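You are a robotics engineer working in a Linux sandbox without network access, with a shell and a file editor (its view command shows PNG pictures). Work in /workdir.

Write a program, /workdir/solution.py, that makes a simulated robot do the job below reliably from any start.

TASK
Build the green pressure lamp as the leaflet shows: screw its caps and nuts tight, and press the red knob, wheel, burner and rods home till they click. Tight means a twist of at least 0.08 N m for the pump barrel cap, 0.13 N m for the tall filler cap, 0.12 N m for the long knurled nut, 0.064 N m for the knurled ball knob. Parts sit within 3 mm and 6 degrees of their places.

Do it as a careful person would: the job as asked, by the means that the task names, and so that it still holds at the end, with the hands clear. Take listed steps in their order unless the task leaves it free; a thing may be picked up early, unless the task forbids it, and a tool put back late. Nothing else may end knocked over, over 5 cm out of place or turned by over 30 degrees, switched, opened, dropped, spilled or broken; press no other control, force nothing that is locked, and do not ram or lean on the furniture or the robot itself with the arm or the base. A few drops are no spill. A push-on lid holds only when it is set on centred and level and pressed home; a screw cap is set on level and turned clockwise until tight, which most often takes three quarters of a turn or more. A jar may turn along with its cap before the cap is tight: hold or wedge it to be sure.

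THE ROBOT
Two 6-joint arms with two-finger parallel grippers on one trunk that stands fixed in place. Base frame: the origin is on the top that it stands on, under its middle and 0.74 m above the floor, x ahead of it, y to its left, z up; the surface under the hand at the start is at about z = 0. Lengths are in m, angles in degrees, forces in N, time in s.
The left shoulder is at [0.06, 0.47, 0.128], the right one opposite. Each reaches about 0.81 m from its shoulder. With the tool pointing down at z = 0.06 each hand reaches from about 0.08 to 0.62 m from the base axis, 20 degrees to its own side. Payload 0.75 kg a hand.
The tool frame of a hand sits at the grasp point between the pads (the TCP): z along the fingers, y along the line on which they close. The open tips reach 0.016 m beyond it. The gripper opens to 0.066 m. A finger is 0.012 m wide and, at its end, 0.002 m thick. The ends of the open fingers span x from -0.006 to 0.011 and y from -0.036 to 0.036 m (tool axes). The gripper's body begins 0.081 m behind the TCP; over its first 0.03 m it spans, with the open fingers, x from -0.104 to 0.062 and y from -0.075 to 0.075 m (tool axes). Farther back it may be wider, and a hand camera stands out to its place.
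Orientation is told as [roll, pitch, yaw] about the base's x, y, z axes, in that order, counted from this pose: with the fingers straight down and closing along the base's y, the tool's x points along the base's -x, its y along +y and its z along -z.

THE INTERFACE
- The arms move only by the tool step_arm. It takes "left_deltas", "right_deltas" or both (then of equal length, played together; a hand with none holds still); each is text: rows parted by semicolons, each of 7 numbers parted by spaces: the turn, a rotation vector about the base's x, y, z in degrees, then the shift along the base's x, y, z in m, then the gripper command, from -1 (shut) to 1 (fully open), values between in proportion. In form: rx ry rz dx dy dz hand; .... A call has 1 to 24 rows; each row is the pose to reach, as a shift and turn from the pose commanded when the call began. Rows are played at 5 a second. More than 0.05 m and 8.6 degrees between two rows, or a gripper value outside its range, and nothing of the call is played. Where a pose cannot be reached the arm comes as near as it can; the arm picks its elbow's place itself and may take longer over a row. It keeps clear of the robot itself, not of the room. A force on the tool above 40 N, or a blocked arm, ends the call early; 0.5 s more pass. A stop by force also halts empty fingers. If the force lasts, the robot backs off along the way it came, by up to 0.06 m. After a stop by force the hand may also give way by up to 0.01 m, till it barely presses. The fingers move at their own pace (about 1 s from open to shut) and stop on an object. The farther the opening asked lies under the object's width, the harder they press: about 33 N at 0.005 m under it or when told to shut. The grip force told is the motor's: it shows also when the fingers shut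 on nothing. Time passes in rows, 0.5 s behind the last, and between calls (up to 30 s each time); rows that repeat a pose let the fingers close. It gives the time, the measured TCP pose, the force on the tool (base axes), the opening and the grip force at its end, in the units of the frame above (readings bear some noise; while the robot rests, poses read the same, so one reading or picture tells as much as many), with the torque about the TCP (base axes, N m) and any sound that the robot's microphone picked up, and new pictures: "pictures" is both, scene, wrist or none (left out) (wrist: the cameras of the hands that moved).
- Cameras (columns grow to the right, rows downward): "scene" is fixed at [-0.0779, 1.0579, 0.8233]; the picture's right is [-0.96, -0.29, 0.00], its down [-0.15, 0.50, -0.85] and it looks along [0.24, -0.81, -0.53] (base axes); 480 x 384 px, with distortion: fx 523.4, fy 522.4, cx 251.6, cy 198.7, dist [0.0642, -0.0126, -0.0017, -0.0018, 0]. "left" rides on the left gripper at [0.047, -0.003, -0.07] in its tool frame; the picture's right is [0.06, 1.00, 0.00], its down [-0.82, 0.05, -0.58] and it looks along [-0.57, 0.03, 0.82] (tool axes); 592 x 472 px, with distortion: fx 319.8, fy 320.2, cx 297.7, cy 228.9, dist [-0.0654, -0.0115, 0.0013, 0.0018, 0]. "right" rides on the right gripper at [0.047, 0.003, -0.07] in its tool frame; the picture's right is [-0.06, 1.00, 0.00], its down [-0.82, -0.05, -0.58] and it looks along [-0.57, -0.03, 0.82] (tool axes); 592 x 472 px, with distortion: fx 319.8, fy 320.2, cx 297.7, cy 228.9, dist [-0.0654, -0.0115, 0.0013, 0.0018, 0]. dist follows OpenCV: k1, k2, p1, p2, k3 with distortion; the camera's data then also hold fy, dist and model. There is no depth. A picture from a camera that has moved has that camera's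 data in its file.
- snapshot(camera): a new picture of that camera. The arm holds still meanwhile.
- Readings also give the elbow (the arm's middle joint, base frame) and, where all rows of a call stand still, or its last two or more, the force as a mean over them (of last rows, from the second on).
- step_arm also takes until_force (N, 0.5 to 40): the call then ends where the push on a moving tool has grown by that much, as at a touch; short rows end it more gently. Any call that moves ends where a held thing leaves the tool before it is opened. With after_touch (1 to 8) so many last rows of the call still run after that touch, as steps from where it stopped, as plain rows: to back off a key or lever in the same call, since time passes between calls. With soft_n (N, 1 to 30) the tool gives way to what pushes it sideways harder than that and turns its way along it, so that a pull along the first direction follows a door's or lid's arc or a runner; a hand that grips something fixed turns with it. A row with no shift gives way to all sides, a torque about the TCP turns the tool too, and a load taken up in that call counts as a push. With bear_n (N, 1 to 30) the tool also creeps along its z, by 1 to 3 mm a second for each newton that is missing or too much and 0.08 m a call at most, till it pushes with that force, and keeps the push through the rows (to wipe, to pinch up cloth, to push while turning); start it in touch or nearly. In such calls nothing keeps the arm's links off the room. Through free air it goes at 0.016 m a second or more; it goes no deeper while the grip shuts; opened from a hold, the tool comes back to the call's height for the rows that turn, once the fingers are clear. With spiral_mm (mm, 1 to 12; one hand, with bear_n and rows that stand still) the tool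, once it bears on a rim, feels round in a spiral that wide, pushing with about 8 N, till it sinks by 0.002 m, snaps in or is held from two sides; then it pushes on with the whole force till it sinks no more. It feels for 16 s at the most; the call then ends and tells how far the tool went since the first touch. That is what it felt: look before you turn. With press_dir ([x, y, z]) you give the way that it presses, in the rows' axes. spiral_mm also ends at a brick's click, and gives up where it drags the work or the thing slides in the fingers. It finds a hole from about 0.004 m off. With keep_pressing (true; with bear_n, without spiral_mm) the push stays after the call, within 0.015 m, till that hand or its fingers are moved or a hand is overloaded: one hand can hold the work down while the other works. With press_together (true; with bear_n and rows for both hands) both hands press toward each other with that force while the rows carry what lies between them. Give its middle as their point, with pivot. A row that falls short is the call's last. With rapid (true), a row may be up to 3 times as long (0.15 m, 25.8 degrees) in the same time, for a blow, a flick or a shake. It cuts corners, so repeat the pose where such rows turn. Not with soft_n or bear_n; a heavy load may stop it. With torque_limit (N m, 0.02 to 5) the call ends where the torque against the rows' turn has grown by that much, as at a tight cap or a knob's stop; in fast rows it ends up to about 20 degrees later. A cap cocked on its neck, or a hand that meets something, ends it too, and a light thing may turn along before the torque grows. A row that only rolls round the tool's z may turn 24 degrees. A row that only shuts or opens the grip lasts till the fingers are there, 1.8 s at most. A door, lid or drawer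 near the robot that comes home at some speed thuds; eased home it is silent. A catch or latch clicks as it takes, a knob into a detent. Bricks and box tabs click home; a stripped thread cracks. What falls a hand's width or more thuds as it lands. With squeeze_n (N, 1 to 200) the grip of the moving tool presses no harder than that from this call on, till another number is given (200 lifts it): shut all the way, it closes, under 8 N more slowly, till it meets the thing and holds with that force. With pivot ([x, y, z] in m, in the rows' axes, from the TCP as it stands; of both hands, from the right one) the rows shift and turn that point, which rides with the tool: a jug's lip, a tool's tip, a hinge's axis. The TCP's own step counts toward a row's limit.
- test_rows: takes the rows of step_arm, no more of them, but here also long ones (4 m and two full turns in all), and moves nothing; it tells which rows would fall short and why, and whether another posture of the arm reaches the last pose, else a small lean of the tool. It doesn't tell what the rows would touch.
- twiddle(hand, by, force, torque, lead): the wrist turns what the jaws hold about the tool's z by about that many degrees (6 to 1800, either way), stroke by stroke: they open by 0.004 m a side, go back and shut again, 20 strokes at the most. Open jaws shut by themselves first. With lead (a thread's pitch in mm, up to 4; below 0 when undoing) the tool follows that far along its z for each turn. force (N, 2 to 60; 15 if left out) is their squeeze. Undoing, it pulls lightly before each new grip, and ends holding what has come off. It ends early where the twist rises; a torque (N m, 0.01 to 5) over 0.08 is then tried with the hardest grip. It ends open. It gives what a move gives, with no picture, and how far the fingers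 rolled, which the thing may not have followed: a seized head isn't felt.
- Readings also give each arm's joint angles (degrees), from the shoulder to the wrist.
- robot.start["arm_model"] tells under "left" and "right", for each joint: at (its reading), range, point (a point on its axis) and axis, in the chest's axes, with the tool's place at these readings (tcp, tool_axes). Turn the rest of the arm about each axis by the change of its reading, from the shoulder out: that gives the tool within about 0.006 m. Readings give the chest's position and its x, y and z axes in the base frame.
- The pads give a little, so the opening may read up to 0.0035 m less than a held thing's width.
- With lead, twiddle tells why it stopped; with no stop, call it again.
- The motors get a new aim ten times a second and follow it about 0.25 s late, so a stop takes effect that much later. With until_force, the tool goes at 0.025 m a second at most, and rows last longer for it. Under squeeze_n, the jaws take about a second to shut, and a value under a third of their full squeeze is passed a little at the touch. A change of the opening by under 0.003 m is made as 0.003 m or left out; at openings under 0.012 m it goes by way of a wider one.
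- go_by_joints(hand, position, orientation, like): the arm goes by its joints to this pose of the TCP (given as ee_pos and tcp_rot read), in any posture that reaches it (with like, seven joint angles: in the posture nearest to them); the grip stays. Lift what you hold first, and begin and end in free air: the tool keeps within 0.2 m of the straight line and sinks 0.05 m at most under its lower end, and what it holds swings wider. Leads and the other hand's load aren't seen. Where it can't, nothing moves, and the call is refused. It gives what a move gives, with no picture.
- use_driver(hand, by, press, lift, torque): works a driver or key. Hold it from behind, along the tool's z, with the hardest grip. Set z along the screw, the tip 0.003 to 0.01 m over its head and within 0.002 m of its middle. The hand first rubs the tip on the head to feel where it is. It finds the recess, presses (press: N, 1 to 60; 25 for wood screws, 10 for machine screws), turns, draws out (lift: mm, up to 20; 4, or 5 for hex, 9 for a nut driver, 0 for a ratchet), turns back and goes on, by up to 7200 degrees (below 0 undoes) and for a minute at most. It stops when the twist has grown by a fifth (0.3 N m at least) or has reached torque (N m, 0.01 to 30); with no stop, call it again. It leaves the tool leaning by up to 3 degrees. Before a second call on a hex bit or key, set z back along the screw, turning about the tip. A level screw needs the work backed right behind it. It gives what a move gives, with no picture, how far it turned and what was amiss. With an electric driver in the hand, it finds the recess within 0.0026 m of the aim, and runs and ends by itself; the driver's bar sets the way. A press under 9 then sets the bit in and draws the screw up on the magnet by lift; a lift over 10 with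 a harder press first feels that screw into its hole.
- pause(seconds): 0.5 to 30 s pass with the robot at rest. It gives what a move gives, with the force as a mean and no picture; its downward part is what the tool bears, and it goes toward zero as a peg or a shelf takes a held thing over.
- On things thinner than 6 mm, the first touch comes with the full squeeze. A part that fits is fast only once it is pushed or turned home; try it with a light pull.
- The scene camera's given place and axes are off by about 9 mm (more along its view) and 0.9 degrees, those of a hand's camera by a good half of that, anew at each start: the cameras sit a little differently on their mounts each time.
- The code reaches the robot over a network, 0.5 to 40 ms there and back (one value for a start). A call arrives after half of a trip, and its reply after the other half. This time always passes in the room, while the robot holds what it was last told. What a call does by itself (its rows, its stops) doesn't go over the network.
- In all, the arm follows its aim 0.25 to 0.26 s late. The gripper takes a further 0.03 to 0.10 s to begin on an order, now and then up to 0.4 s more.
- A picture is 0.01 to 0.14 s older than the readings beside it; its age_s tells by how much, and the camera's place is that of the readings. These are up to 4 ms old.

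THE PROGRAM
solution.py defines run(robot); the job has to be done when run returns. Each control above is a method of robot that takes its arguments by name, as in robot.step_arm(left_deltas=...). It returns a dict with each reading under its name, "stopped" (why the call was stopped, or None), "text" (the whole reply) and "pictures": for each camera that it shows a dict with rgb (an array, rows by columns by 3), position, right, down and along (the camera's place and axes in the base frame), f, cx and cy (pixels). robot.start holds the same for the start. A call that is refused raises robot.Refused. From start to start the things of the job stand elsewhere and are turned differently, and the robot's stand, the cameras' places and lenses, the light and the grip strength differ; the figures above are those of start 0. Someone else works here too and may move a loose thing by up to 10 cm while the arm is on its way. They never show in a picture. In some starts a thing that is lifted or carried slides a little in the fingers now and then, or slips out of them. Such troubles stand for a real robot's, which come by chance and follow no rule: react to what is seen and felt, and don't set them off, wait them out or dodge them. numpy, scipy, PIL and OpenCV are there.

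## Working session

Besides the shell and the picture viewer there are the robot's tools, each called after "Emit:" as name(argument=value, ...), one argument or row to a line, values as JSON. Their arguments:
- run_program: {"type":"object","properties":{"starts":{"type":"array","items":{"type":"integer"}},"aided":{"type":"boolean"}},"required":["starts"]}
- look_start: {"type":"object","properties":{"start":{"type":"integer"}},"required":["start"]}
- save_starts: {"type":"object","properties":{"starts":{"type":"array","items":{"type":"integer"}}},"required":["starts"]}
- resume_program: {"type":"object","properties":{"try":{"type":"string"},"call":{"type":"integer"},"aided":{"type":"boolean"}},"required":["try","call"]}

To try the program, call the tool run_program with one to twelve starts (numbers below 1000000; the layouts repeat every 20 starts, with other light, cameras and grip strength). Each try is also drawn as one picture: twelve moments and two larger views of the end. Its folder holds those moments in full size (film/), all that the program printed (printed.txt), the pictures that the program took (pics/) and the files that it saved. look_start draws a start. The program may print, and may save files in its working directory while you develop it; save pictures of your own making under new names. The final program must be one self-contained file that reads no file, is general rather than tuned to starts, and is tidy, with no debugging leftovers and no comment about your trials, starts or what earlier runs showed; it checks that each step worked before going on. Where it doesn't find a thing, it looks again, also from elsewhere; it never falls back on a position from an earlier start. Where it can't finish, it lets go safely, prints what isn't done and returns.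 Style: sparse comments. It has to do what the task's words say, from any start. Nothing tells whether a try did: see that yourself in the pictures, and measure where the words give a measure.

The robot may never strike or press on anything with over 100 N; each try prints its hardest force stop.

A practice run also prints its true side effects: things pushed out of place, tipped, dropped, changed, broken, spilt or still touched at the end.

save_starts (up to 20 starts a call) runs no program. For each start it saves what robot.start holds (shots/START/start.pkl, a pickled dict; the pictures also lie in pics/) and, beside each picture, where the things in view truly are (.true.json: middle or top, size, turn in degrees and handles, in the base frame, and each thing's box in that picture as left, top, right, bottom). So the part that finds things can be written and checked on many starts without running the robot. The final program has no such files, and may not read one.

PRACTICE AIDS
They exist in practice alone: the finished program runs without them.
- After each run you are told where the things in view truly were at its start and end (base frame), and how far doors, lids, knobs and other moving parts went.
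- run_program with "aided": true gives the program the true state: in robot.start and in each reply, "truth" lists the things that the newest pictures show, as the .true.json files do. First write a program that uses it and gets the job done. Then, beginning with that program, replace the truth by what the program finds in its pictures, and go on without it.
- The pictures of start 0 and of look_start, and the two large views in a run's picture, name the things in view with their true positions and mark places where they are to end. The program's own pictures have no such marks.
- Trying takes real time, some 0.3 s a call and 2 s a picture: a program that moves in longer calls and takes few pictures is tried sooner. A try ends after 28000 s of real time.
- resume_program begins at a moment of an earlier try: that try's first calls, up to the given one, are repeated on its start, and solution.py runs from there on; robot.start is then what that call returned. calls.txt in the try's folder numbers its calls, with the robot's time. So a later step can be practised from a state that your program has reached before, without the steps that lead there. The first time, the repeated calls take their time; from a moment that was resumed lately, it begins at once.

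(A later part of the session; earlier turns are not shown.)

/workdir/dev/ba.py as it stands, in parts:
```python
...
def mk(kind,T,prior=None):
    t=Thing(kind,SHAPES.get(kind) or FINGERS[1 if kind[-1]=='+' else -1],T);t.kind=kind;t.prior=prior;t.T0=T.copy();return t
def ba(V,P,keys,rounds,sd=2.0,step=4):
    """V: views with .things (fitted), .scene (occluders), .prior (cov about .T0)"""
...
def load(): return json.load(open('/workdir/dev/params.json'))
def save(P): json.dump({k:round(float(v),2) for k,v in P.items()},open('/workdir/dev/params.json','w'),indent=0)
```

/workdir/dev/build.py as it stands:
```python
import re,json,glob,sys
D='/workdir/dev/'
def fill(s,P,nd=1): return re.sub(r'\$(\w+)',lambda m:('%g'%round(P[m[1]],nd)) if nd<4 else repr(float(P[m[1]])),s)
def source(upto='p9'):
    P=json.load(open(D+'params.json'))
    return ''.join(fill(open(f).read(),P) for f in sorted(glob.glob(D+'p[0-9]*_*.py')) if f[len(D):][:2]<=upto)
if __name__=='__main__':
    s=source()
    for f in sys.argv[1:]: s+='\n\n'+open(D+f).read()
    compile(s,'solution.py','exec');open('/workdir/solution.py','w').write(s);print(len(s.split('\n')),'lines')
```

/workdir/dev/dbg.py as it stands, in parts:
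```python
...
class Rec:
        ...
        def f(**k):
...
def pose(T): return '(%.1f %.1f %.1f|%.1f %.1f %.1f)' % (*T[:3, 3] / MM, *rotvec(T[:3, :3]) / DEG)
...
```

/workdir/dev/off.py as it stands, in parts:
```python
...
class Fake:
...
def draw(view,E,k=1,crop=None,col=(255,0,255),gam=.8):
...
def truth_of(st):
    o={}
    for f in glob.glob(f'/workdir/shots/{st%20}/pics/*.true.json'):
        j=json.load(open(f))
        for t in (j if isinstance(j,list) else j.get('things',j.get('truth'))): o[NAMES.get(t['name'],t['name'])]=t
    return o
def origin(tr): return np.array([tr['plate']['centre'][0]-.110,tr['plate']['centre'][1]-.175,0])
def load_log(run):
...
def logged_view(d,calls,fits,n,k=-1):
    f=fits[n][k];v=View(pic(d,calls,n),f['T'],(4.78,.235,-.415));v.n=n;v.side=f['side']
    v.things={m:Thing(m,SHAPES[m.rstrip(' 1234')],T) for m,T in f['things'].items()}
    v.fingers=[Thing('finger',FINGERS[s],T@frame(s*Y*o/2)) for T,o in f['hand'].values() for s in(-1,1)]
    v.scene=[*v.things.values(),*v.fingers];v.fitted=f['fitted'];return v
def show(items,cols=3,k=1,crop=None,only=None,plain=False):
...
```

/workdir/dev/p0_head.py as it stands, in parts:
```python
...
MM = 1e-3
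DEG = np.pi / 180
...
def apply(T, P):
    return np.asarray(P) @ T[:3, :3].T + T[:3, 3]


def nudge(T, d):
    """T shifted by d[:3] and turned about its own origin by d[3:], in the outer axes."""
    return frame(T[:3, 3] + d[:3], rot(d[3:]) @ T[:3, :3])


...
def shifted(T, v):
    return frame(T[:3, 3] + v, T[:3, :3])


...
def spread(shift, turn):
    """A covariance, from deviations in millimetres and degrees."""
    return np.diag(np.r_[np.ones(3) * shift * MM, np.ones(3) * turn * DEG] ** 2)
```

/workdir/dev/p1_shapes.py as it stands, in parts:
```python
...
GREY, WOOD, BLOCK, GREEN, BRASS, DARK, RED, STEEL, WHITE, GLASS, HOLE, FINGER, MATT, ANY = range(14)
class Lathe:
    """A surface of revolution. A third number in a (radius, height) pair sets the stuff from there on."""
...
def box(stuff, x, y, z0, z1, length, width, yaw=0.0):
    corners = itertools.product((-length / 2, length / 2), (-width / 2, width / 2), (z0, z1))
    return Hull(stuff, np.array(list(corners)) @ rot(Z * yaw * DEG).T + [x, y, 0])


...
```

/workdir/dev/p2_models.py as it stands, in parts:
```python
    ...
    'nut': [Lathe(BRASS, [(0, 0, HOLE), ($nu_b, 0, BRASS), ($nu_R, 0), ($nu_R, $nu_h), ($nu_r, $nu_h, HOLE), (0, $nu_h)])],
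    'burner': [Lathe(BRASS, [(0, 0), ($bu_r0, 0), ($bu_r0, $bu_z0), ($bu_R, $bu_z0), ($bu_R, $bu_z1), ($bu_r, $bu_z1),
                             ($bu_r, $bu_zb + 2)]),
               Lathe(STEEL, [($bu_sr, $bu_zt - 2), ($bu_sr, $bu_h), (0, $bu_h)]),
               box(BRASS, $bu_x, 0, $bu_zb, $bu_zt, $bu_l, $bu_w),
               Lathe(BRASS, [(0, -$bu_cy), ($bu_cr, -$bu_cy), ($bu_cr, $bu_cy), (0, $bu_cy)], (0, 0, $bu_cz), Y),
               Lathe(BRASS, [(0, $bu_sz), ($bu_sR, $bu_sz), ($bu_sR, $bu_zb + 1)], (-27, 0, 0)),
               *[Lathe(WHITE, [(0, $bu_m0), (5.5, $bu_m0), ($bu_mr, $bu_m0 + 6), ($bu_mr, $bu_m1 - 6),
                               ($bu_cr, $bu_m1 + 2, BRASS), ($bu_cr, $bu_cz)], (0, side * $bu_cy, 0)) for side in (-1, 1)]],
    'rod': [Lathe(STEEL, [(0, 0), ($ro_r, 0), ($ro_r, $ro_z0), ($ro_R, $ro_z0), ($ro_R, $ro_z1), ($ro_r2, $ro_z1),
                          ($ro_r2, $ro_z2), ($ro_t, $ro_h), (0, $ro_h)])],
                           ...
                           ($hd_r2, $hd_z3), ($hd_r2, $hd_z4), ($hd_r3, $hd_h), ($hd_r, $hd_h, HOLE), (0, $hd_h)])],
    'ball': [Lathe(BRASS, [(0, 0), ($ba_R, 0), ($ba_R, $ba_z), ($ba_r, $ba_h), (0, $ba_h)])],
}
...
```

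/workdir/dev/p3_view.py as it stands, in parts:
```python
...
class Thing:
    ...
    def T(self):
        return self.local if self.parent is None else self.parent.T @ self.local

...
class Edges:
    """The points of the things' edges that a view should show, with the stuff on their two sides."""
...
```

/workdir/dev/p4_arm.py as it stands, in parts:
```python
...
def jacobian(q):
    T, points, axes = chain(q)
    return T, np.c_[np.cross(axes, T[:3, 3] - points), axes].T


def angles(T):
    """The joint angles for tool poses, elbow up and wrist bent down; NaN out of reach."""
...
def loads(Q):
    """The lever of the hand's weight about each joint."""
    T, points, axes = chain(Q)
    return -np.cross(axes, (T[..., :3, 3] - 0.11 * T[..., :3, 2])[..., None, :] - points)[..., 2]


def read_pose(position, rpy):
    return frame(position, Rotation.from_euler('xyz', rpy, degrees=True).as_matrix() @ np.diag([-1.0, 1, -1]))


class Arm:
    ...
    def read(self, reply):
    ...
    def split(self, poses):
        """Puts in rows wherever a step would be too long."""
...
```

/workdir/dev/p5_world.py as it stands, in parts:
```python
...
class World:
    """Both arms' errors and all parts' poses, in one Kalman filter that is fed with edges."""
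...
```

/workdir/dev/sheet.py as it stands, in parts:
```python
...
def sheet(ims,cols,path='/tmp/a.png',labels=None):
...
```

View /workdir/start0/pics/000_scene.png

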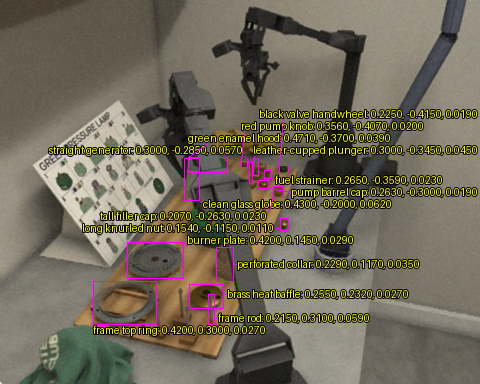

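```bash
cd /workdir/dev; grep -h SCAN ../runs/009_start*/out.txt | head -0; for s in 11 12 15 18; do echo $s; grep -E "SCAN|SURVEY" ../runs/009_start$s/out.txt | tr '\n' ';'; echo; done; cat ba.py ba2.py sheet.py; ls /tmp/*.png
```

```text
11
26/33 SURVEY collar:1 globe:1 hood:3 burner:1 pump cap:0 knob:1 strainer:MISSING wheel:MISSING filler cap:1 nut:1 ball:(-152.7 -95.2 0.2|-2.0 -0.3 0.0);28/48 SCAN burner 28;30/52 SCAN burner 30;32/54 SCAN burner 32;34/56 SCAN burner 34;37/64 SCAN ball 37;39/67 SCAN ball 39;41/70 SCAN ball 41;43/74 SCAN ball 43;46/77 SCAN nut 46;
12
26/33 SURVEY collar:1 globe:1 hood:3 burner:5 pump cap:0 knob:0 strainer:1 wheel:0 filler cap:1 nut:1 ball:(-159.6 -55.9 0.5|-0.9 -0.7 -0.0);28/47 SCAN burner 28;30/51 SCAN burner 30;32/54 SCAN burner 32;34/58 SCAN burner 34;37/64 SCAN ball 37;39/66 SCAN ball 39;41/71 SCAN ball 41;43/73 SCAN ball 43;46/76 SCAN nut 46;
15
26/34 SURVEY collar:1 globe:2 hood:3 burner:1 pump cap:1 knob:0 strainer:0 wheel:0 filler cap:0 nut:0 ball:(-2.7 -65.8 11.9|0.6 -0.1 -0.0);28/47 SCAN burner 28;30/52 SCAN burner 30;32/54 SCAN burner 32;34/56 SCAN burner 34;37/64 SCAN ball 37;39/65 SCAN ball 39;41/66 SCAN ball 41;43/68 SCAN ball 43;45/69 SCAN nut 45;47/72 SCAN nut 47;
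18
26/33 SURVEY collar:0 globe:1 hood:3 burner:1 pump cap:1 knob:1 strainer:0 wheel:MISSING filler cap:1 nut:1 ball:MISSING;28/44 SCAN burner 28;30/49 SCAN burner 30;32/52 SCAN burner 32;34/55 SCAN burner 34;37/60 SCAN nut 37;39/64 SCAN nut 39;41/68 SCAN nut 41;43/72 SCAN nut 43;46/80 SCAN strainer 46;48/82 SCAN strainer 48;50/82 SCAN hood 50;52/83 SCAN hood 52;54/84 SCAN hood 54;56/85 SCAN hood 56;
from off import *
import scipy.sparse as sp,re
TEMPLATE=open('/workdir/dev/p2_models.py').read()
def models(P):
    g=dict(globals());exec(build.fill(TEMPLATE,P,9),g)
    S=dict(g['SHAPES']);S['finger-']=g['FINGERS'][-1];S['finger+']=g['FINGERS'][1];return S
def same(a,b): return np.array_equal(a.corners,b.corners) if isinstance(a,Hull) else (np.array_equal(a.r,b.r) and np.array_equal(a.z,b.z) and np.array_equal(a.T,b.T))
def mk(kind,T,prior=None):
    t=Thing(kind,SHAPES.get(kind) or FINGERS[1 if kind[-1]=='+' else -1],T);t.kind=kind;t.prior=prior;t.T0=T.copy();return t
def ba(V,P,keys,rounds,sd=2.0,step=4):
    """V: views with .things (fitted), .scene (occluders), .prior (cov about .T0)"""
    prior=dict(P);nk=len(keys)
    th=list({id(t):t for v in V for t in v.scene+v.things}.values());free=[t for t in th if t.prior is not None]
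    for i,t in enumerate(free): t.ix=nk+6*i
    for reach,sg in rounds:
        S=models(P)
        for t in th: t.shapes=S[t.kind]
        dS={}
        for j,k in enumerate(keys):
            S2=models({**P,k:P[k]+0.01})
            for n in S:
                for a,b in zip(S[n],S2[n]):
                    if not same(a,b): dS.setdefault(id(a),[]).append((j,b))
        n=nk+6*len(free);data=[]
        for v in V:
            E=Edges(v,v.things,v.scene,step);off,mer=crossings(v,E,reach)
            g=np.einsum('ni,nij->nj',E.normal,v.slopes(E.P))
            J=np.zeros((len(g),n+6),np.float32);J[:,n:]=-np.c_[g,np.cross(E.P-v.T[:3,3],g)];at=0
            for t,s,tags in E.source:
                rows=np.flatnonzero((E.index>=at)&(E.index<at+len(tags)));tg=tags[E.index[rows]-at];at+=len(tags)
                if not len(rows): continue
                if t.prior is not None: J[rows,t.ix:t.ix+6]=np.c_[g[rows],np.cross(E.P[rows]-t.T[:3,3],g[rows])]
                for j,b in dS.get(id(s),[]): J[rows,j]=(((b.points(tg)-s.points(tg))@t.T[:3,:3].T)*g[rows]).sum(1)/0.01
            data.append((sp.csr_matrix(J).astype(float),off,mer))
        W=np.r_[[1/(sd[k] if isinstance(sd,dict) else sd)**2 for k in keys],*[1/np.diag(t.prior) for t in free]]
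        e0=np.r_[[P[k]-prior[k] for k in keys],*[gap(t.T,t.T0) for t in free]]
        d=np.zeros(n);dc=np.zeros((len(V),6))
        for s in np.geomspace(sg,max(0.5,sg/2),3):
            H=np.diag(W);b=-W*(d+e0);back=[]
            for (J,off,mer),c,v in zip(data,dc,V):
                Wc=np.linalg.inv(v.prior)
                r=off-(J@np.r_[d,c])[:,None];w=mer*np.exp(-r*r/2/s**2);w=w/(w.sum(1,keepdims=True)+0.15)
                h=(J.T@J.multiply(w.sum(1)[:,None])).toarray()/s**2/4;g=J.T@(w*r).sum(1)/s**2/4;g[n:]-=Wc@(c+gap(v.T,v.T0))
                Ci=np.linalg.inv(h[n:,n:]+Wc);H+=h[:n,:n]-h[:n,n:]@Ci@h[n:,:n];b+=g[:n]-h[:n,n:]@Ci@g[n:]
                back.append((Ci@g[n:],Ci@h[n:,:n]));v.q=w.sum()/max(1,len(w))
            x=np.linalg.solve(H,b);d+=x;dc+=np.array([a-B@x for a,B in back])
        for j,k in enumerate(keys):P[k]+=d[j]
        for t in free:t.local=nudge(t.local,d[t.ix:t.ix+6])
        for v,c in zip(V,dc):v.T=nudge(v.T,c)
        print('round',reach,sg,'q',np.mean([v.q for v in V]).round(3),flush=True)
    S=models(P)
    for t in th: t.shapes=S[t.kind]
    sds=np.sqrt(np.diag(np.linalg.inv(H)))
    print('  '.join('%s %.1f>%.2f(%.2f)'%(k,prior[k],P[k],s) for k,s in zip(keys,sds)))
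def load(): return json.load(open('/workdir/dev/params.json'))
def save(P): json.dump({k:round(float(v),2) for k,v in P.items()},open('/workdir/dev/params.json','w'),indent=0)
from ba import *
def views(sts=(11,0,14)):
    R=pickle.load(open('reg.pkl','rb'));V=[]
    for st in sts:
        res,th,org=R[st]
        L=[r for r in pickle.load(open(f'../runs/005_start{st}/log.pkl','rb')) if r.get('pictures')]
        things=[]
        for n,T in th.items():
            k=n.rstrip(' 1234');pr=spread([.4,.4,1e-3],[1e-3,1e-3,.3])
            if k in('plate','ring','baffle','generator','plunger'): pr=spread([.05,.05,1e-3],[1e-3,1e-3,.1]);T=frame(np.round(T[:3,3],3))
            if k=='board': pr=None
            if k=='tank': T=spot(0,0,12);pr=spread([.2,.2,1e-3],[1e-3,1e-3,.3])
            elif k=='rod': pr=spread([.4,.4,1e-3],[.7,.7,1e-3]);T=shifted(T,[0,0,.012-T[2,3]])
            elif k!='board': T=frame(np.r_[T[:2,3],round(T[2,3],3)])
            things.append(mk(k,T,pr))
        if st==11: things.append(mk('burner',spot(-5,-170,15),spread(.3,1)))
        for i,d in res.items():
            v=View(L[i]['pictures'][d[3]],d[2]);v.T0=v.T.copy();v.prior=spread(3,1);v.things=things;v.st=st;v.i=i;v.side=d[3]
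            H=v.T@inv(shifted(d[6],np.array([3.05,0,-.9])*MM));v.scene=things+[mk('finger'+c,H@frame(k*Y*.033)) for c,k in(('-',-1),('+',1))];V.append(v)
    return V
if __name__=='__main__':
    V=views();P=load();keys=[k for k in P if k[:2] not in('f_','nu','ba') ]
    thin=('pl_Ro','pl_Ri','rg_Ro','rg_Ri','gl_R','gl_r','hd_z0','hd_z1','hd_z3','hd_z4','ge_z0','ge_z1','ro_z0','ro_z1','co_R','co_r','gl_h')
    ba(V,P,keys,[(4,1.2),(3,.8),(3,.6)],{k:.3 if k in thin else 1.5 for k in keys},5)
    json.dump(P,open('params_ba.json','w'));pickle.dump([(v.T,[t.T for t in v.things]) for v in V],open('ba2.pkl','wb'))
import pickle,cv2,numpy as np,sys
def sheet(ims,cols,path='/tmp/a.png',labels=None):
    ims=[i.copy() for i in ims]
    if labels:
        for im,l in zip(ims,labels): cv2.putText(im,str(l),(4,20),0,0.6,(0,255,255),2)
    H=max(i.shape[0] for i in ims);W=max(i.shape[1] for i in ims)
    ims=[cv2.copyMakeBorder(i,0,H-i.shape[0],0,W-i.shape[1],cv2.BORDER_CONSTANT) for i in ims]
    while len(ims)%cols: ims.append(ims[0]*0)
    cv2.imwrite(path,np.vstack([np.hstack(ims[i:i+cols]) for i in range(0,len(ims),cols)]))
/tmp/b.png
/tmp/s0.png
/tmp/s1.png
/tmp/s2.png
/tmp/s3.png
```

```bash
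cd /workdir/dev; OMP_NUM_THREADS=1 python - <<'E'
from off import *
show([('009_start11',[28,30,32,34]),('009_start15',[28,32])],cols=3,k=2,crop=('burner',(0,0,80),290),only=['burner'])
E
```

```text
(no output)
```

View /tmp/a.png

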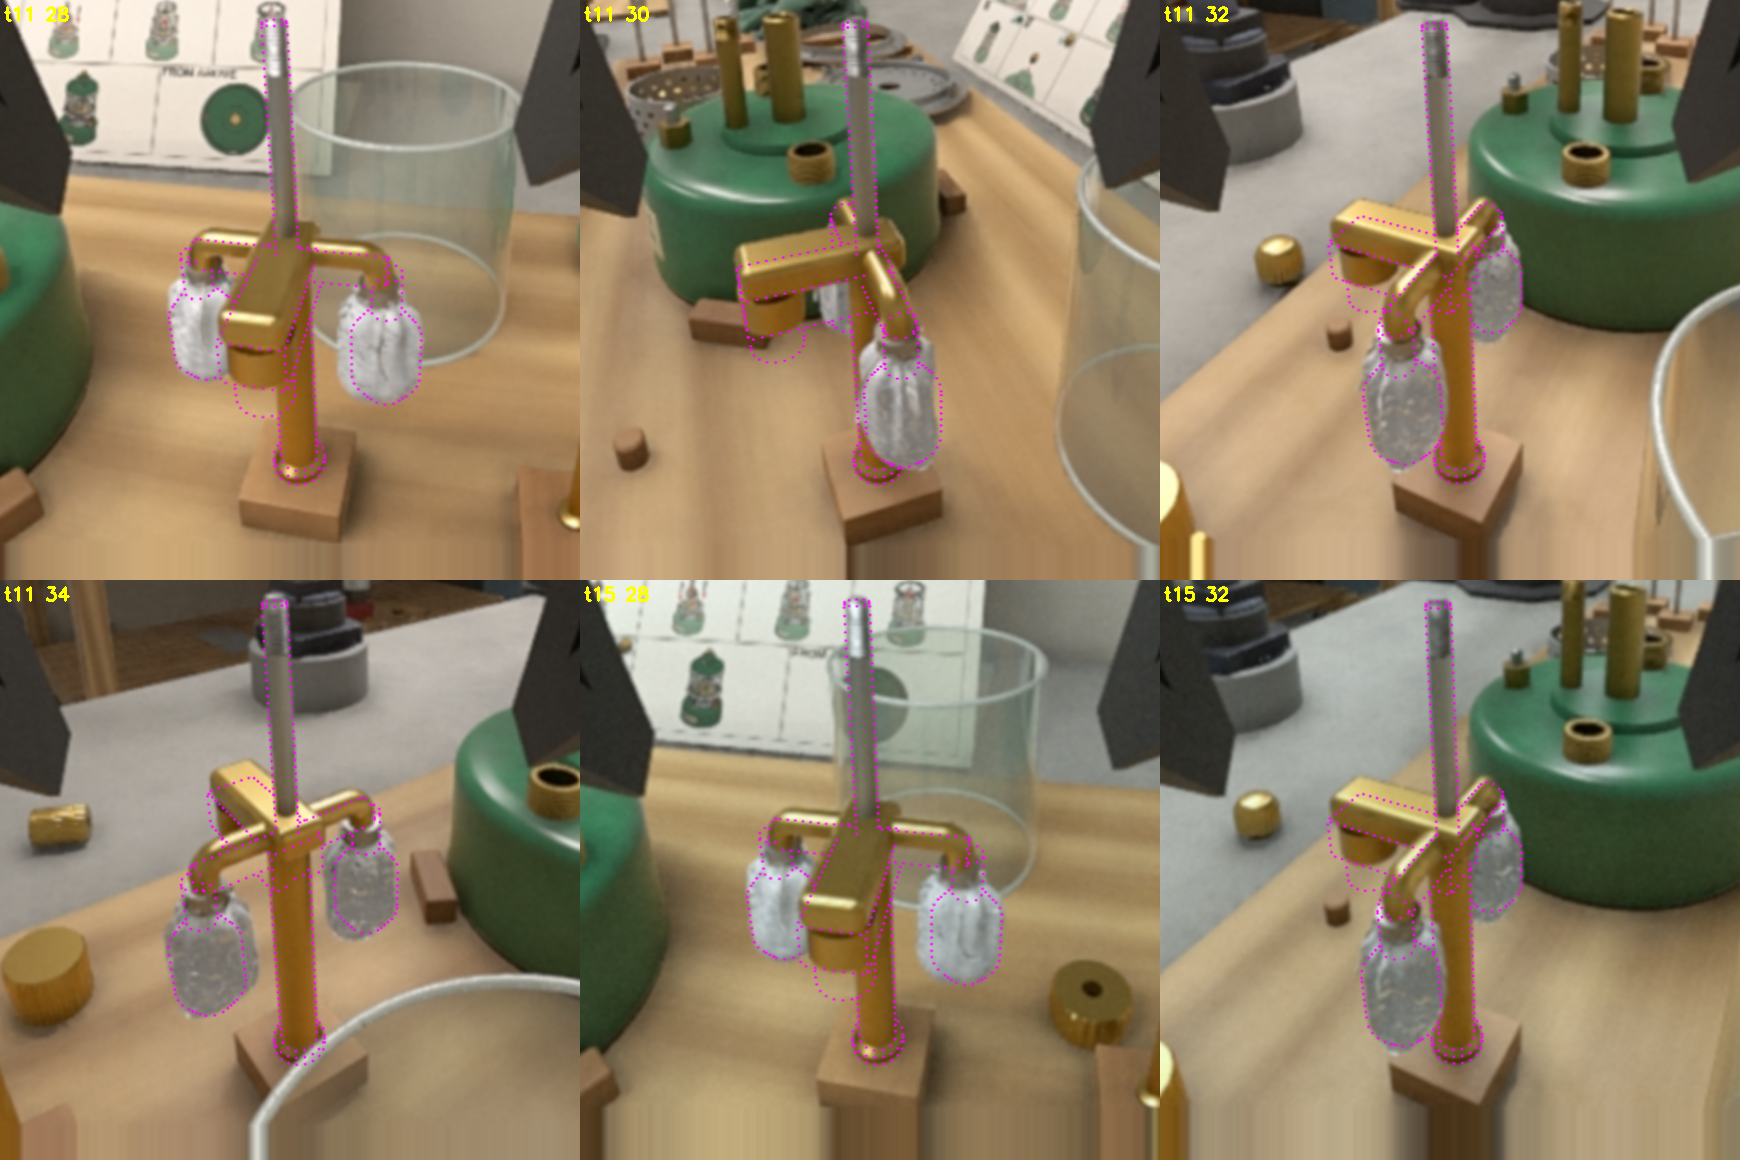

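```bash
cd /workdir/dev; python - <<'E'
import re,json
s=open('p2_models.py').read()
a=s.index("    'burner': [");b=s.index("    'rod': [")
s=s[:a]+"""    'burner': [Lathe(BRASS, [(0, 0), ($bu_r0, 0), ($bu_r0, $bu_z0), ($bu_R, $bu_z0), ($bu_R, $bu_z1), ($bu_r, $bu_z1),
                             ($bu_r, $bu_zb + 2)]),
               Lathe(STEEL, [($bu_sr, $bu_zt - 2), ($bu_sr, $bu_h), (0, $bu_h)]),
               box(BRASS, $bu_x, 0, $bu_zb, $bu_zt, $bu_l, $bu_w),
               Lathe(BRASS, [(0, -$bu_ce), ($bu_cr, -$bu_ce), ($bu_cr, $bu_ce), (0, $bu_ce)], (0, 0, $bu_cz), Y),
               Lathe(BRASS, [(0, $bu_sz), ($bu_sR, $bu_sz), ($bu_sR, $bu_zb + 1)], (-27, 0, 0)),
               *[Lathe(WHITE, [(0, $bu_m0), (4, $bu_m0), ($bu_mr, $bu_m0 + 7), ($bu_mr, $bu_m1 - 5), (7, $bu_m1),
                               ($bu_cr, $bu_m1, BRASS), ($bu_cr, $bu_cz)], (0, side * $bu_cy, 0)) for side in (-1, 1)]],
"""+s[b:]
s=s.replace("'ball': [Lathe(BRASS, [(0, 0), ($ba_R, 0), ($ba_R, $ba_z), ($ba_r, $ba_h), (0, $ba_h)])]","'ball': [Lathe(BRASS, [(0, 0), ($ba_b, 0), ($ba_R, $ba_z0), ($ba_R, $ba_z), ($ba_r, $ba_h), (0, $ba_h)])]")
open('p2_models.py','w').write(s)
P=json.load(open('params.json'))
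P.update(bu_zb=85,bu_zt=93.5,bu_w=13.5,bu_x=-13.5,bu_l=41,bu_sz=77,bu_sR=6.8,bu_cz=89,bu_cr=3.4,bu_ce=26,bu_m0=45,bu_m1=76,bu_mr=10.8,ba_b=9.5,ba_z0=4)
json.dump(P,open('params.json','w'),indent=0)
E
cat > ba3.py <<'E'
from ba import *
def gather(items,names):
    """items: [(run,[calls])]; each run is one static scene for `names`"""
    V=[]
    for run,ns in items:
        d,calls,fits=load_log(run);last=fits[ns[-1]][-1]['things']
        th={n:mk(n.rstrip(' 1234'),T,spread(2,2) if n in names else None) for n,T in last.items()}
        for n in ns:
            v=logged_view(d,calls,fits,n);v.T0=v.T.copy();v.prior=spread(.5,.15)
            v.things=[th[k] for k in th if k in names or k in('board','tank')]
            v.scene=list(th.values())+[mk('finger'+c,f.T) for f,c in zip(v.fingers,'-+-+')];v.th=th;V.append(v)
    return V
def pics(V,name,at,k,h,cols):
    sheet([draw(v,Edges(v,[v.th[name]],v.scene,4),k,(apply(v.th[name].T,np.array(at)*MM),h)) for v in V],cols)
E
OMP_NUM_THREADS=1 python - <<'E'
from ba3 import *
V=gather([('009_start11',[28,30,32,34]),('009_start15',[28,30,32,34]),('009_start12',[28,30,32,34]),('009_start18',[28,30,32,34])],['burner'])
for v in V[:8:4]: v.th['burner'].prior=spread([1,1,.01],[1,1,2]);v.th['burner'].T0[2,3]=.015
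P=load();keys=[k for k in P if k[:3]=='bu_']
ba(V,P,keys,[(5,1.5),(4,1),(3,.8),(3,.6)],1.2,4)
for v in V[::4]: print(pose(v.th['burner'].T) if 0 else (v.th['burner'].T[:3,3]/MM, v.th['burner'].T[:3,2],v.th['burner'].T[:3,0]))
save(P)
pics([V[i] for i in(0,2,8,9,13,15)],'burner',(0,0,80),2,260,3)
E
```

```text
round 5 1.5 q 0.56
round 4 1 q 0.487
round 3 0.8 q 0.491
round 3 0.6 q 0.492
bu_R 8.1>7.88(0.06)  bu_cr 3.4>3.85(0.04)  bu_cy 27.1>26.19(0.04)  bu_cz 89.0>89.83(0.09)  bu_h 156.3>156.76(0.09)  bu_l 41.0>41.33(0.16)  bu_m0 45.0>45.90(0.08)  bu_m1 76.0>77.48(0.10)  bu_mr 10.8>10.17(0.04)  bu_r 5.7>5.85(0.03)  bu_r0 5.0>5.80(0.14)  bu_sR 6.8>8.32(0.07)  bu_sr 3.0>2.94(0.02)  bu_sz 77.0>79.09(0.12)  bu_w 13.5>14.78(0.14)  bu_x -13.5>-14.45(0.08)  bu_z0 11.0>10.77(0.15)  bu_z1 14.2>13.86(0.13)  bu_zb 85.0>86.29(0.14)  bu_zt 93.5>93.84(0.12)  bu_ce 26.0>25.32(0.13)
(array([  -4.95, -170.06,   15.  ]), array([0., 0., 1.]), array([ 1.  ,  0.01, -0.  ]))
(array([  -5.01, -169.98,   15.  ]), array([0., 0., 1.]), array([ 1.  ,  0.02, -0.  ]))
(array([ -96.26, -162.31,   19.04]), array([0.94, 0.08, 0.34]), array([-0.28, -0.39,  0.88]))
(array([ -84.25, -201.15,   17.54]), array([0.58, 0.75, 0.31]), array([-0.6 ,  0.14,  0.79]))
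```

View /tmp/a.png

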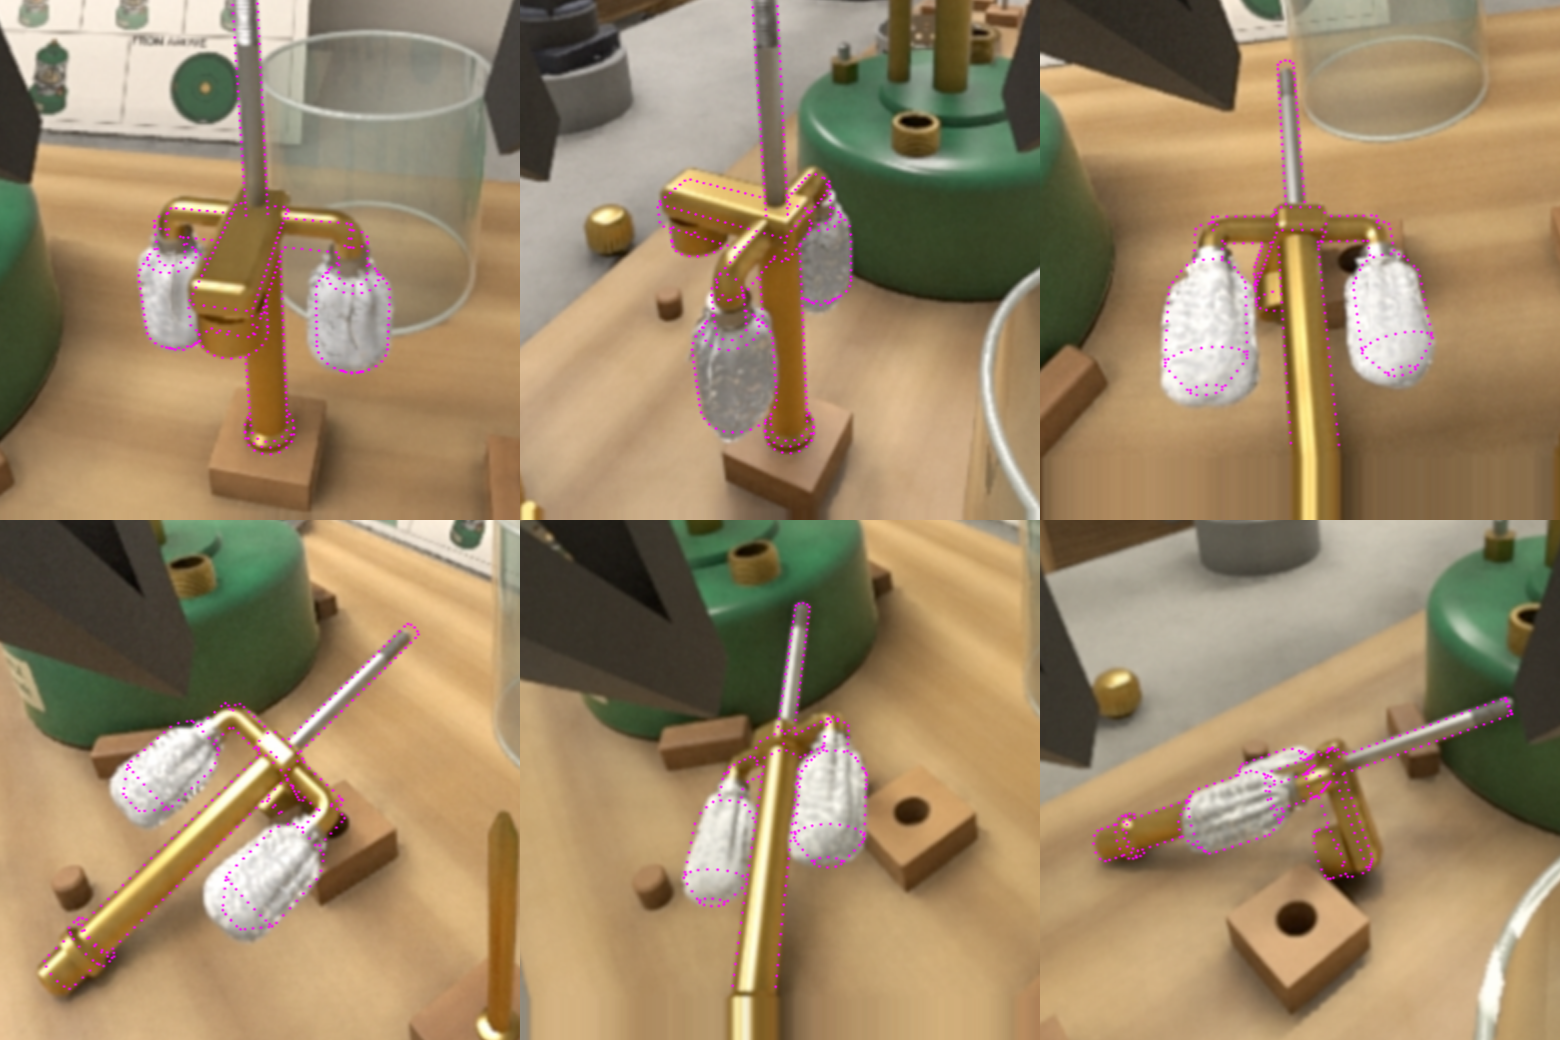

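```bash
cd /workdir/dev; python - <<'E'
import json
s=open('p2_models.py').read()
s=s.replace("""[(0, $bu_m0), (4, $bu_m0), ($bu_mr, $bu_m0 + 7), ($bu_mr, $bu_m1 - 5), (7, $bu_m1),
                               ($bu_cr, $bu_m1, BRASS), ($bu_cr, $bu_cz)]""","""[(0, $bu_m0), (5, $bu_m1), ($bu_m2, $bu_m3), ($bu_mr, 56), ($bu_m4, 69), ($bu_m5, 75),
                               ($bu_cr, $bu_m6, BRASS), ($bu_cr, $bu_cz)]""")
open('p2_models.py','w').write(s)
P=json.load(open('params.json'))
P.update(bu_zb=87.5,bu_zt=95,bu_m0=44.5,bu_m1=45.7,bu_m2=8.8,bu_m3=49.5,bu_mr=10.6,bu_m4=10,bu_m5=7.3,bu_m6=78.5,bu_cz=91,bu_cr=3.4,bu_sR=7.5,bu_sz=78.5,bu_r0=5.6)
json.dump(P,open('params.json','w'),indent=0)
E
OMP_NUM_THREADS=1 python - <<'E'
from ba3 import *
V=gather([('009_start11',[28,30,32,34]),('009_start15',[28,30,32,34]),('009_start12',[28,30,32,34]),('009_start18',[28,30,32,34])],['burner'])
for v in V[:8:4]: v.th['burner'].prior=spread([1,1,.01],[1,1,2]);v.th['burner'].T0[2,3]=.015
for v in V[8::4]: v.th['burner'].prior=spread(5,5)
P=load();keys=[k for k in P if k[:3]=='bu_']
ba(V,P,keys,[(8,2.5),(5,1.5),(4,1),(3,.8),(3,.6)],0.4,4)
for v in V[::4]: print((v.th['burner'].T[:3,3]/MM, v.th['burner'].T[:3,2],v.th['burner'].T[:3,0]))
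save(P)
ims=[]
for run,name,at,ns in(('009_start11','ball',11,(37,39,41)),('009_start12','ball',11,(37,39,41)),('009_start18','nut',15,(37,39,41,43)),('009_start11','nut',15,(46,)),('009_start12','nut',15,(46,))):
    d,calls,fits=load_log(run)
    for n in ns:
        v=logged_view(d,calls,fits,n);t=v.things[name];c=(apply(t.T,Z*at*MM),125)
        ims+=[draw(v,None,3,c),draw(v,Edges(v,[t],v.scene,4),3,c)]
sheet(ims,6)
E
```

```text
round 8 2.5 q 0.671
round 5 1.5 q 0.587
round 4 1 q 0.508
round 3 0.8 q 0.512
round 3 0.6 q 0.515
bu_R 7.9>7.88(0.06)  bu_cr 3.4>2.94(0.03)  bu_cy 26.2>26.05(0.04)  bu_cz 91.0>92.70(0.07)  bu_h 156.8>156.66(0.09)  bu_l 41.3>42.40(0.14)  bu_m0 44.5>44.65(0.23)  bu_m1 45.7>46.11(0.15)  bu_mr 10.6>10.55(0.07)  bu_r 5.8>5.85(0.03)  bu_r0 5.6>5.81(0.12)  bu_sR 7.5>8.23(0.06)  bu_sr 2.9>2.94(0.02)  bu_sz 78.5>78.53(0.12)  bu_w 14.8>15.05(0.09)  bu_x -14.4>-13.98(0.08)  bu_z0 10.8>10.67(0.15)  bu_z1 13.9>13.78(0.12)  bu_zb 87.5>89.44(0.09)  bu_zt 95.0>96.27(0.08)  bu_ce 25.3>25.78(0.12)  bu_m2 8.8>8.59(0.16)  bu_m3 49.5>50.01(0.26)  bu_m4 10.0>10.94(0.08)  bu_m5 7.3>8.90(0.10)  bu_m6 78.5>78.57(0.14)
(array([  -4.94, -170.05,   15.  ]), array([0., 0., 1.]), array([ 1., -0., -0.]))
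(array([  -4.96, -169.98,   15.  ]), array([0., 0., 1.]), array([ 1.,  0., -0.]))
(array([ -97.96, -162.26,   18.16]), array([0.94, 0.08, 0.34]), array([-0.28, -0.38,  0.88]))
(array([ -83.95, -200.87,   17.8 ]), array([0.58, 0.75, 0.31]), array([-0.61,  0.15,  0.78]))
```

View /tmp/a.png

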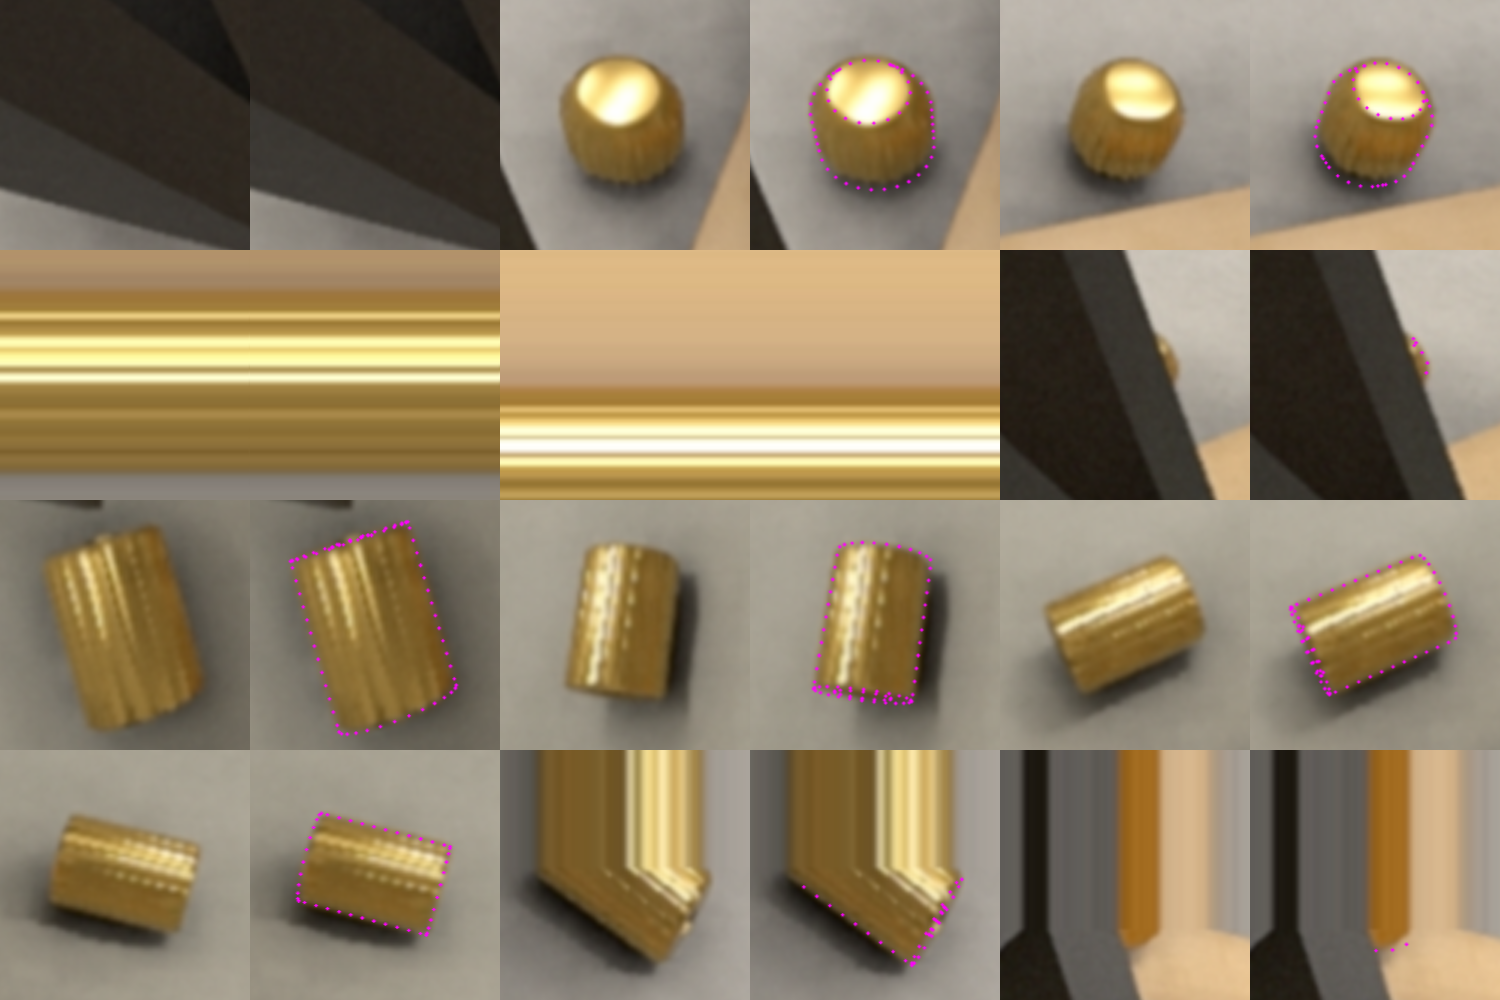

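```bash
cd /workdir/dev; OMP_NUM_THREADS=1 python - <<'E'
from off import *
for st in (0,3,7):
  d,calls,fits=load_log(f'008_start{st}')
  rb=Fake(calls[0][2]);w=World(rb);a=w.right;cmd=None;D=[]
  for n in range(1,len(calls)):
    name,k,r=calls[n]
    if name=='snapshot': continue
    if name=='go_by_joints' and k['hand']=='right': cmd=shifted(read_pose(k['position'],k['orientation']),-a.shoulder)
    elif k.get('right_deltas') and cmd is not None:
        R=np.array(k['right_deltas'].split(';')[-1].split(),float);cmd=nudge(cmd,np.r_[R[3:6],R[:3]*DEG])
        if 'out of reach' in r['text'] or r['stopped']: cmd=None
    else: continue
    a.read(r)
    if cmd is not None:
        T,J=jacobian(a.q);D.append(np.r_[(angles(cmd)-a.q)/DEG,J.T@np.r_[a.force,a.moment],loads(a.q)])
  D=np.array(D);print(st,len(D))
  for j in range(6):
    A=np.c_[D[:,j],np.ones(len(D)),D[:,12+j]];x,*_=np.linalg.lstsq(A,D[:,6+j],rcond=None)
    print(j,x.round(3),'res',np.std(A@x-D[:,6+j]).round(3),'sd',D[:,6+j].std().round(3),'lead sd',D[:,j].std().round(2))
print(calls[len(calls)-2][2]['text'])
E
```

```text
0 7
0 [-0.51 -0.14  0.  ] res 0.282 sd 0.29 lead sd 0.14
1 [ 0.38  1.28 -2.8 ] res 0.356 sd 0.438 lead sd 0.62
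2 [ -4.63 -10.84  29.52] res 0.442 sd 2.007 lead sd 0.41
3 [-0.02  0.1  -0.96] res 0.099 sd 0.099 lead sd 0.22
4 [ -4.06   0.99 -64.06] res 0.592 sd 1.201 lead sd 0.38
5 [-0.06 -0.01 -0.  ] res 0.014 sd 0.021 lead sd 0.28
3 7
0 [-0.74 -0.12  0.  ] res 0.173 sd 0.245 lead sd 0.24
1 [ 0.12  0.32 -0.11] res 0.194 sd 0.208 lead sd 0.62
2 [ -3.52   1.26 -10.13] res 0.836 sd 1.64 lead sd 0.39
3 [-0.34  0.04 -2.07] res 0.108 sd 0.118 lead sd 0.17
4 [ -1.53   0.72 -31.46] res 0.944 sd 0.983 lead sd 0.24
5 [-0.01  0.01 -0.  ] res 0.01 sd 0.011 lead sd 0.35
7 7
0 [-0.4  0.   0. ] res 0.078 sd 0.132 lead sd 0.27
1 [ 0.06 -0.15  1.39] res 0.167 sd 0.178 lead sd 0.5
2 [ -2.88   8.31 -27.75] res 0.692 sd 1.155 lead sd 0.32
3 [-0.28  0.14 -4.76] res 0.097 sd 0.101 lead sd 0.18
4 [ -2.69   0.76 -47.58] res 0.476 sd 0.759 lead sd 0.31
5 [-0.01  0.01  0.  ] res 0.027 sd 0.028 lead sd 0.41
clock: 29.8
left_ee_pos: [0.2933, 0.2876, 0.2101]
left_tcp_rot: [0.0, -16.4, -73.6]
left_force: [2.3, -1.9, 0.2]
left_moment: [0.05, 0.07, -0.01]
left_opening: 0.066
left_grip_force: 0.1
left_joint angles: [30.6, -19.9, 0.0, 115.4, 11.6, 72.8, -45.3]
left_elbow: [0.02, 0.4928, 0.43]
right_ee_pos: [0.2767, -0.2866, 0.24]
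right_tcp_rot: [-0.5, -17.7, 33.1]
right_force: [-3.4, -2.6, -1.4]
right_moment: [-0.08, 0.08, -0.06]
right_opening: 0.066
right_grip_force: 0.1
right_joint angles: [42.7, -25.6, 0.0, 114.4, -3.6, 73.8, 10.1]
right_elbow: [0.0039, -0.521, 0.4241]
right joints allow a turn about the tool's z of: [160.0, -180.0]
chest position: [0.0001, -0.0, 0.1281]
chest axes: [[1.0, 0.0, 0.0], [0.0, 1.0, 0.0], [0.0, 0.0, 1.0]]
```

```bash
cd /workdir/dev; OMP_NUM_THREADS=1 python - <<'E'
from off import *
for st in(11,18):
    tr=truth_of(st);o=origin(tr);print(st,{n:((np.array(tr[n]['centre'])-o)*1e3).round() for n in('wheel','strainer')})
d,calls,fits=load_log('009_start18');print([n for n in fits if n<28])
ns=[n for n in fits if n<28]
show([('009_start18',ns[-8:-6]+ns[-3:]),('009_start11',ns[-1:])],cols=3,k=1,only=['board','plunger','generator'])
for n in('pump cap','knob','strainer','wheel','filler cap','nut','globe','hood','burner','collar'):
    P=np.array([(np.array(truth_of(s)[n]['centre'])-origin(truth_of(s)))*1e3 for s in range(20) if n in truth_of(s)]);print(n,len(P),P.min(0).round(),P.max(0).round())
E
```

```text
11 {'wheel': array([-101., -398.,   19.]), 'strainer': array([  15., -390.,   23.])}
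18 {'wheel': array([ -85., -385.,   19.]), 'strainer': array([  35., -247.,   23.])}
[3, 6, 8, 10, 12, 14, 16, 18, 20, 22, 24, 26]
pump cap 20 [ -92. -332.   19.] [  47. -239.   19.]
knob 20 [ -85. -390.   20.] [  61. -225.   20.]
strainer 20 [ -74. -400.   23.] [  35. -221.   25.]
wheel 20 [-101. -400.   19.] [ -63. -296.   19.]
filler cap 20 [-103. -270.   23.] [  95. -228.   23.]
nut 19 [-208. -293.   10.] [-114.  -34.   22.]
globe 20 [  90. -193.   62.] [151. -46.  62.]
hood 20 [  91. -384.   39.] [ 161. -325.   39.]
burner 20 [ -50. -195.   32.] [  21. -118.   94.]
collar 20 [-126.  145.   35.] [-12. 165.  35.]
```

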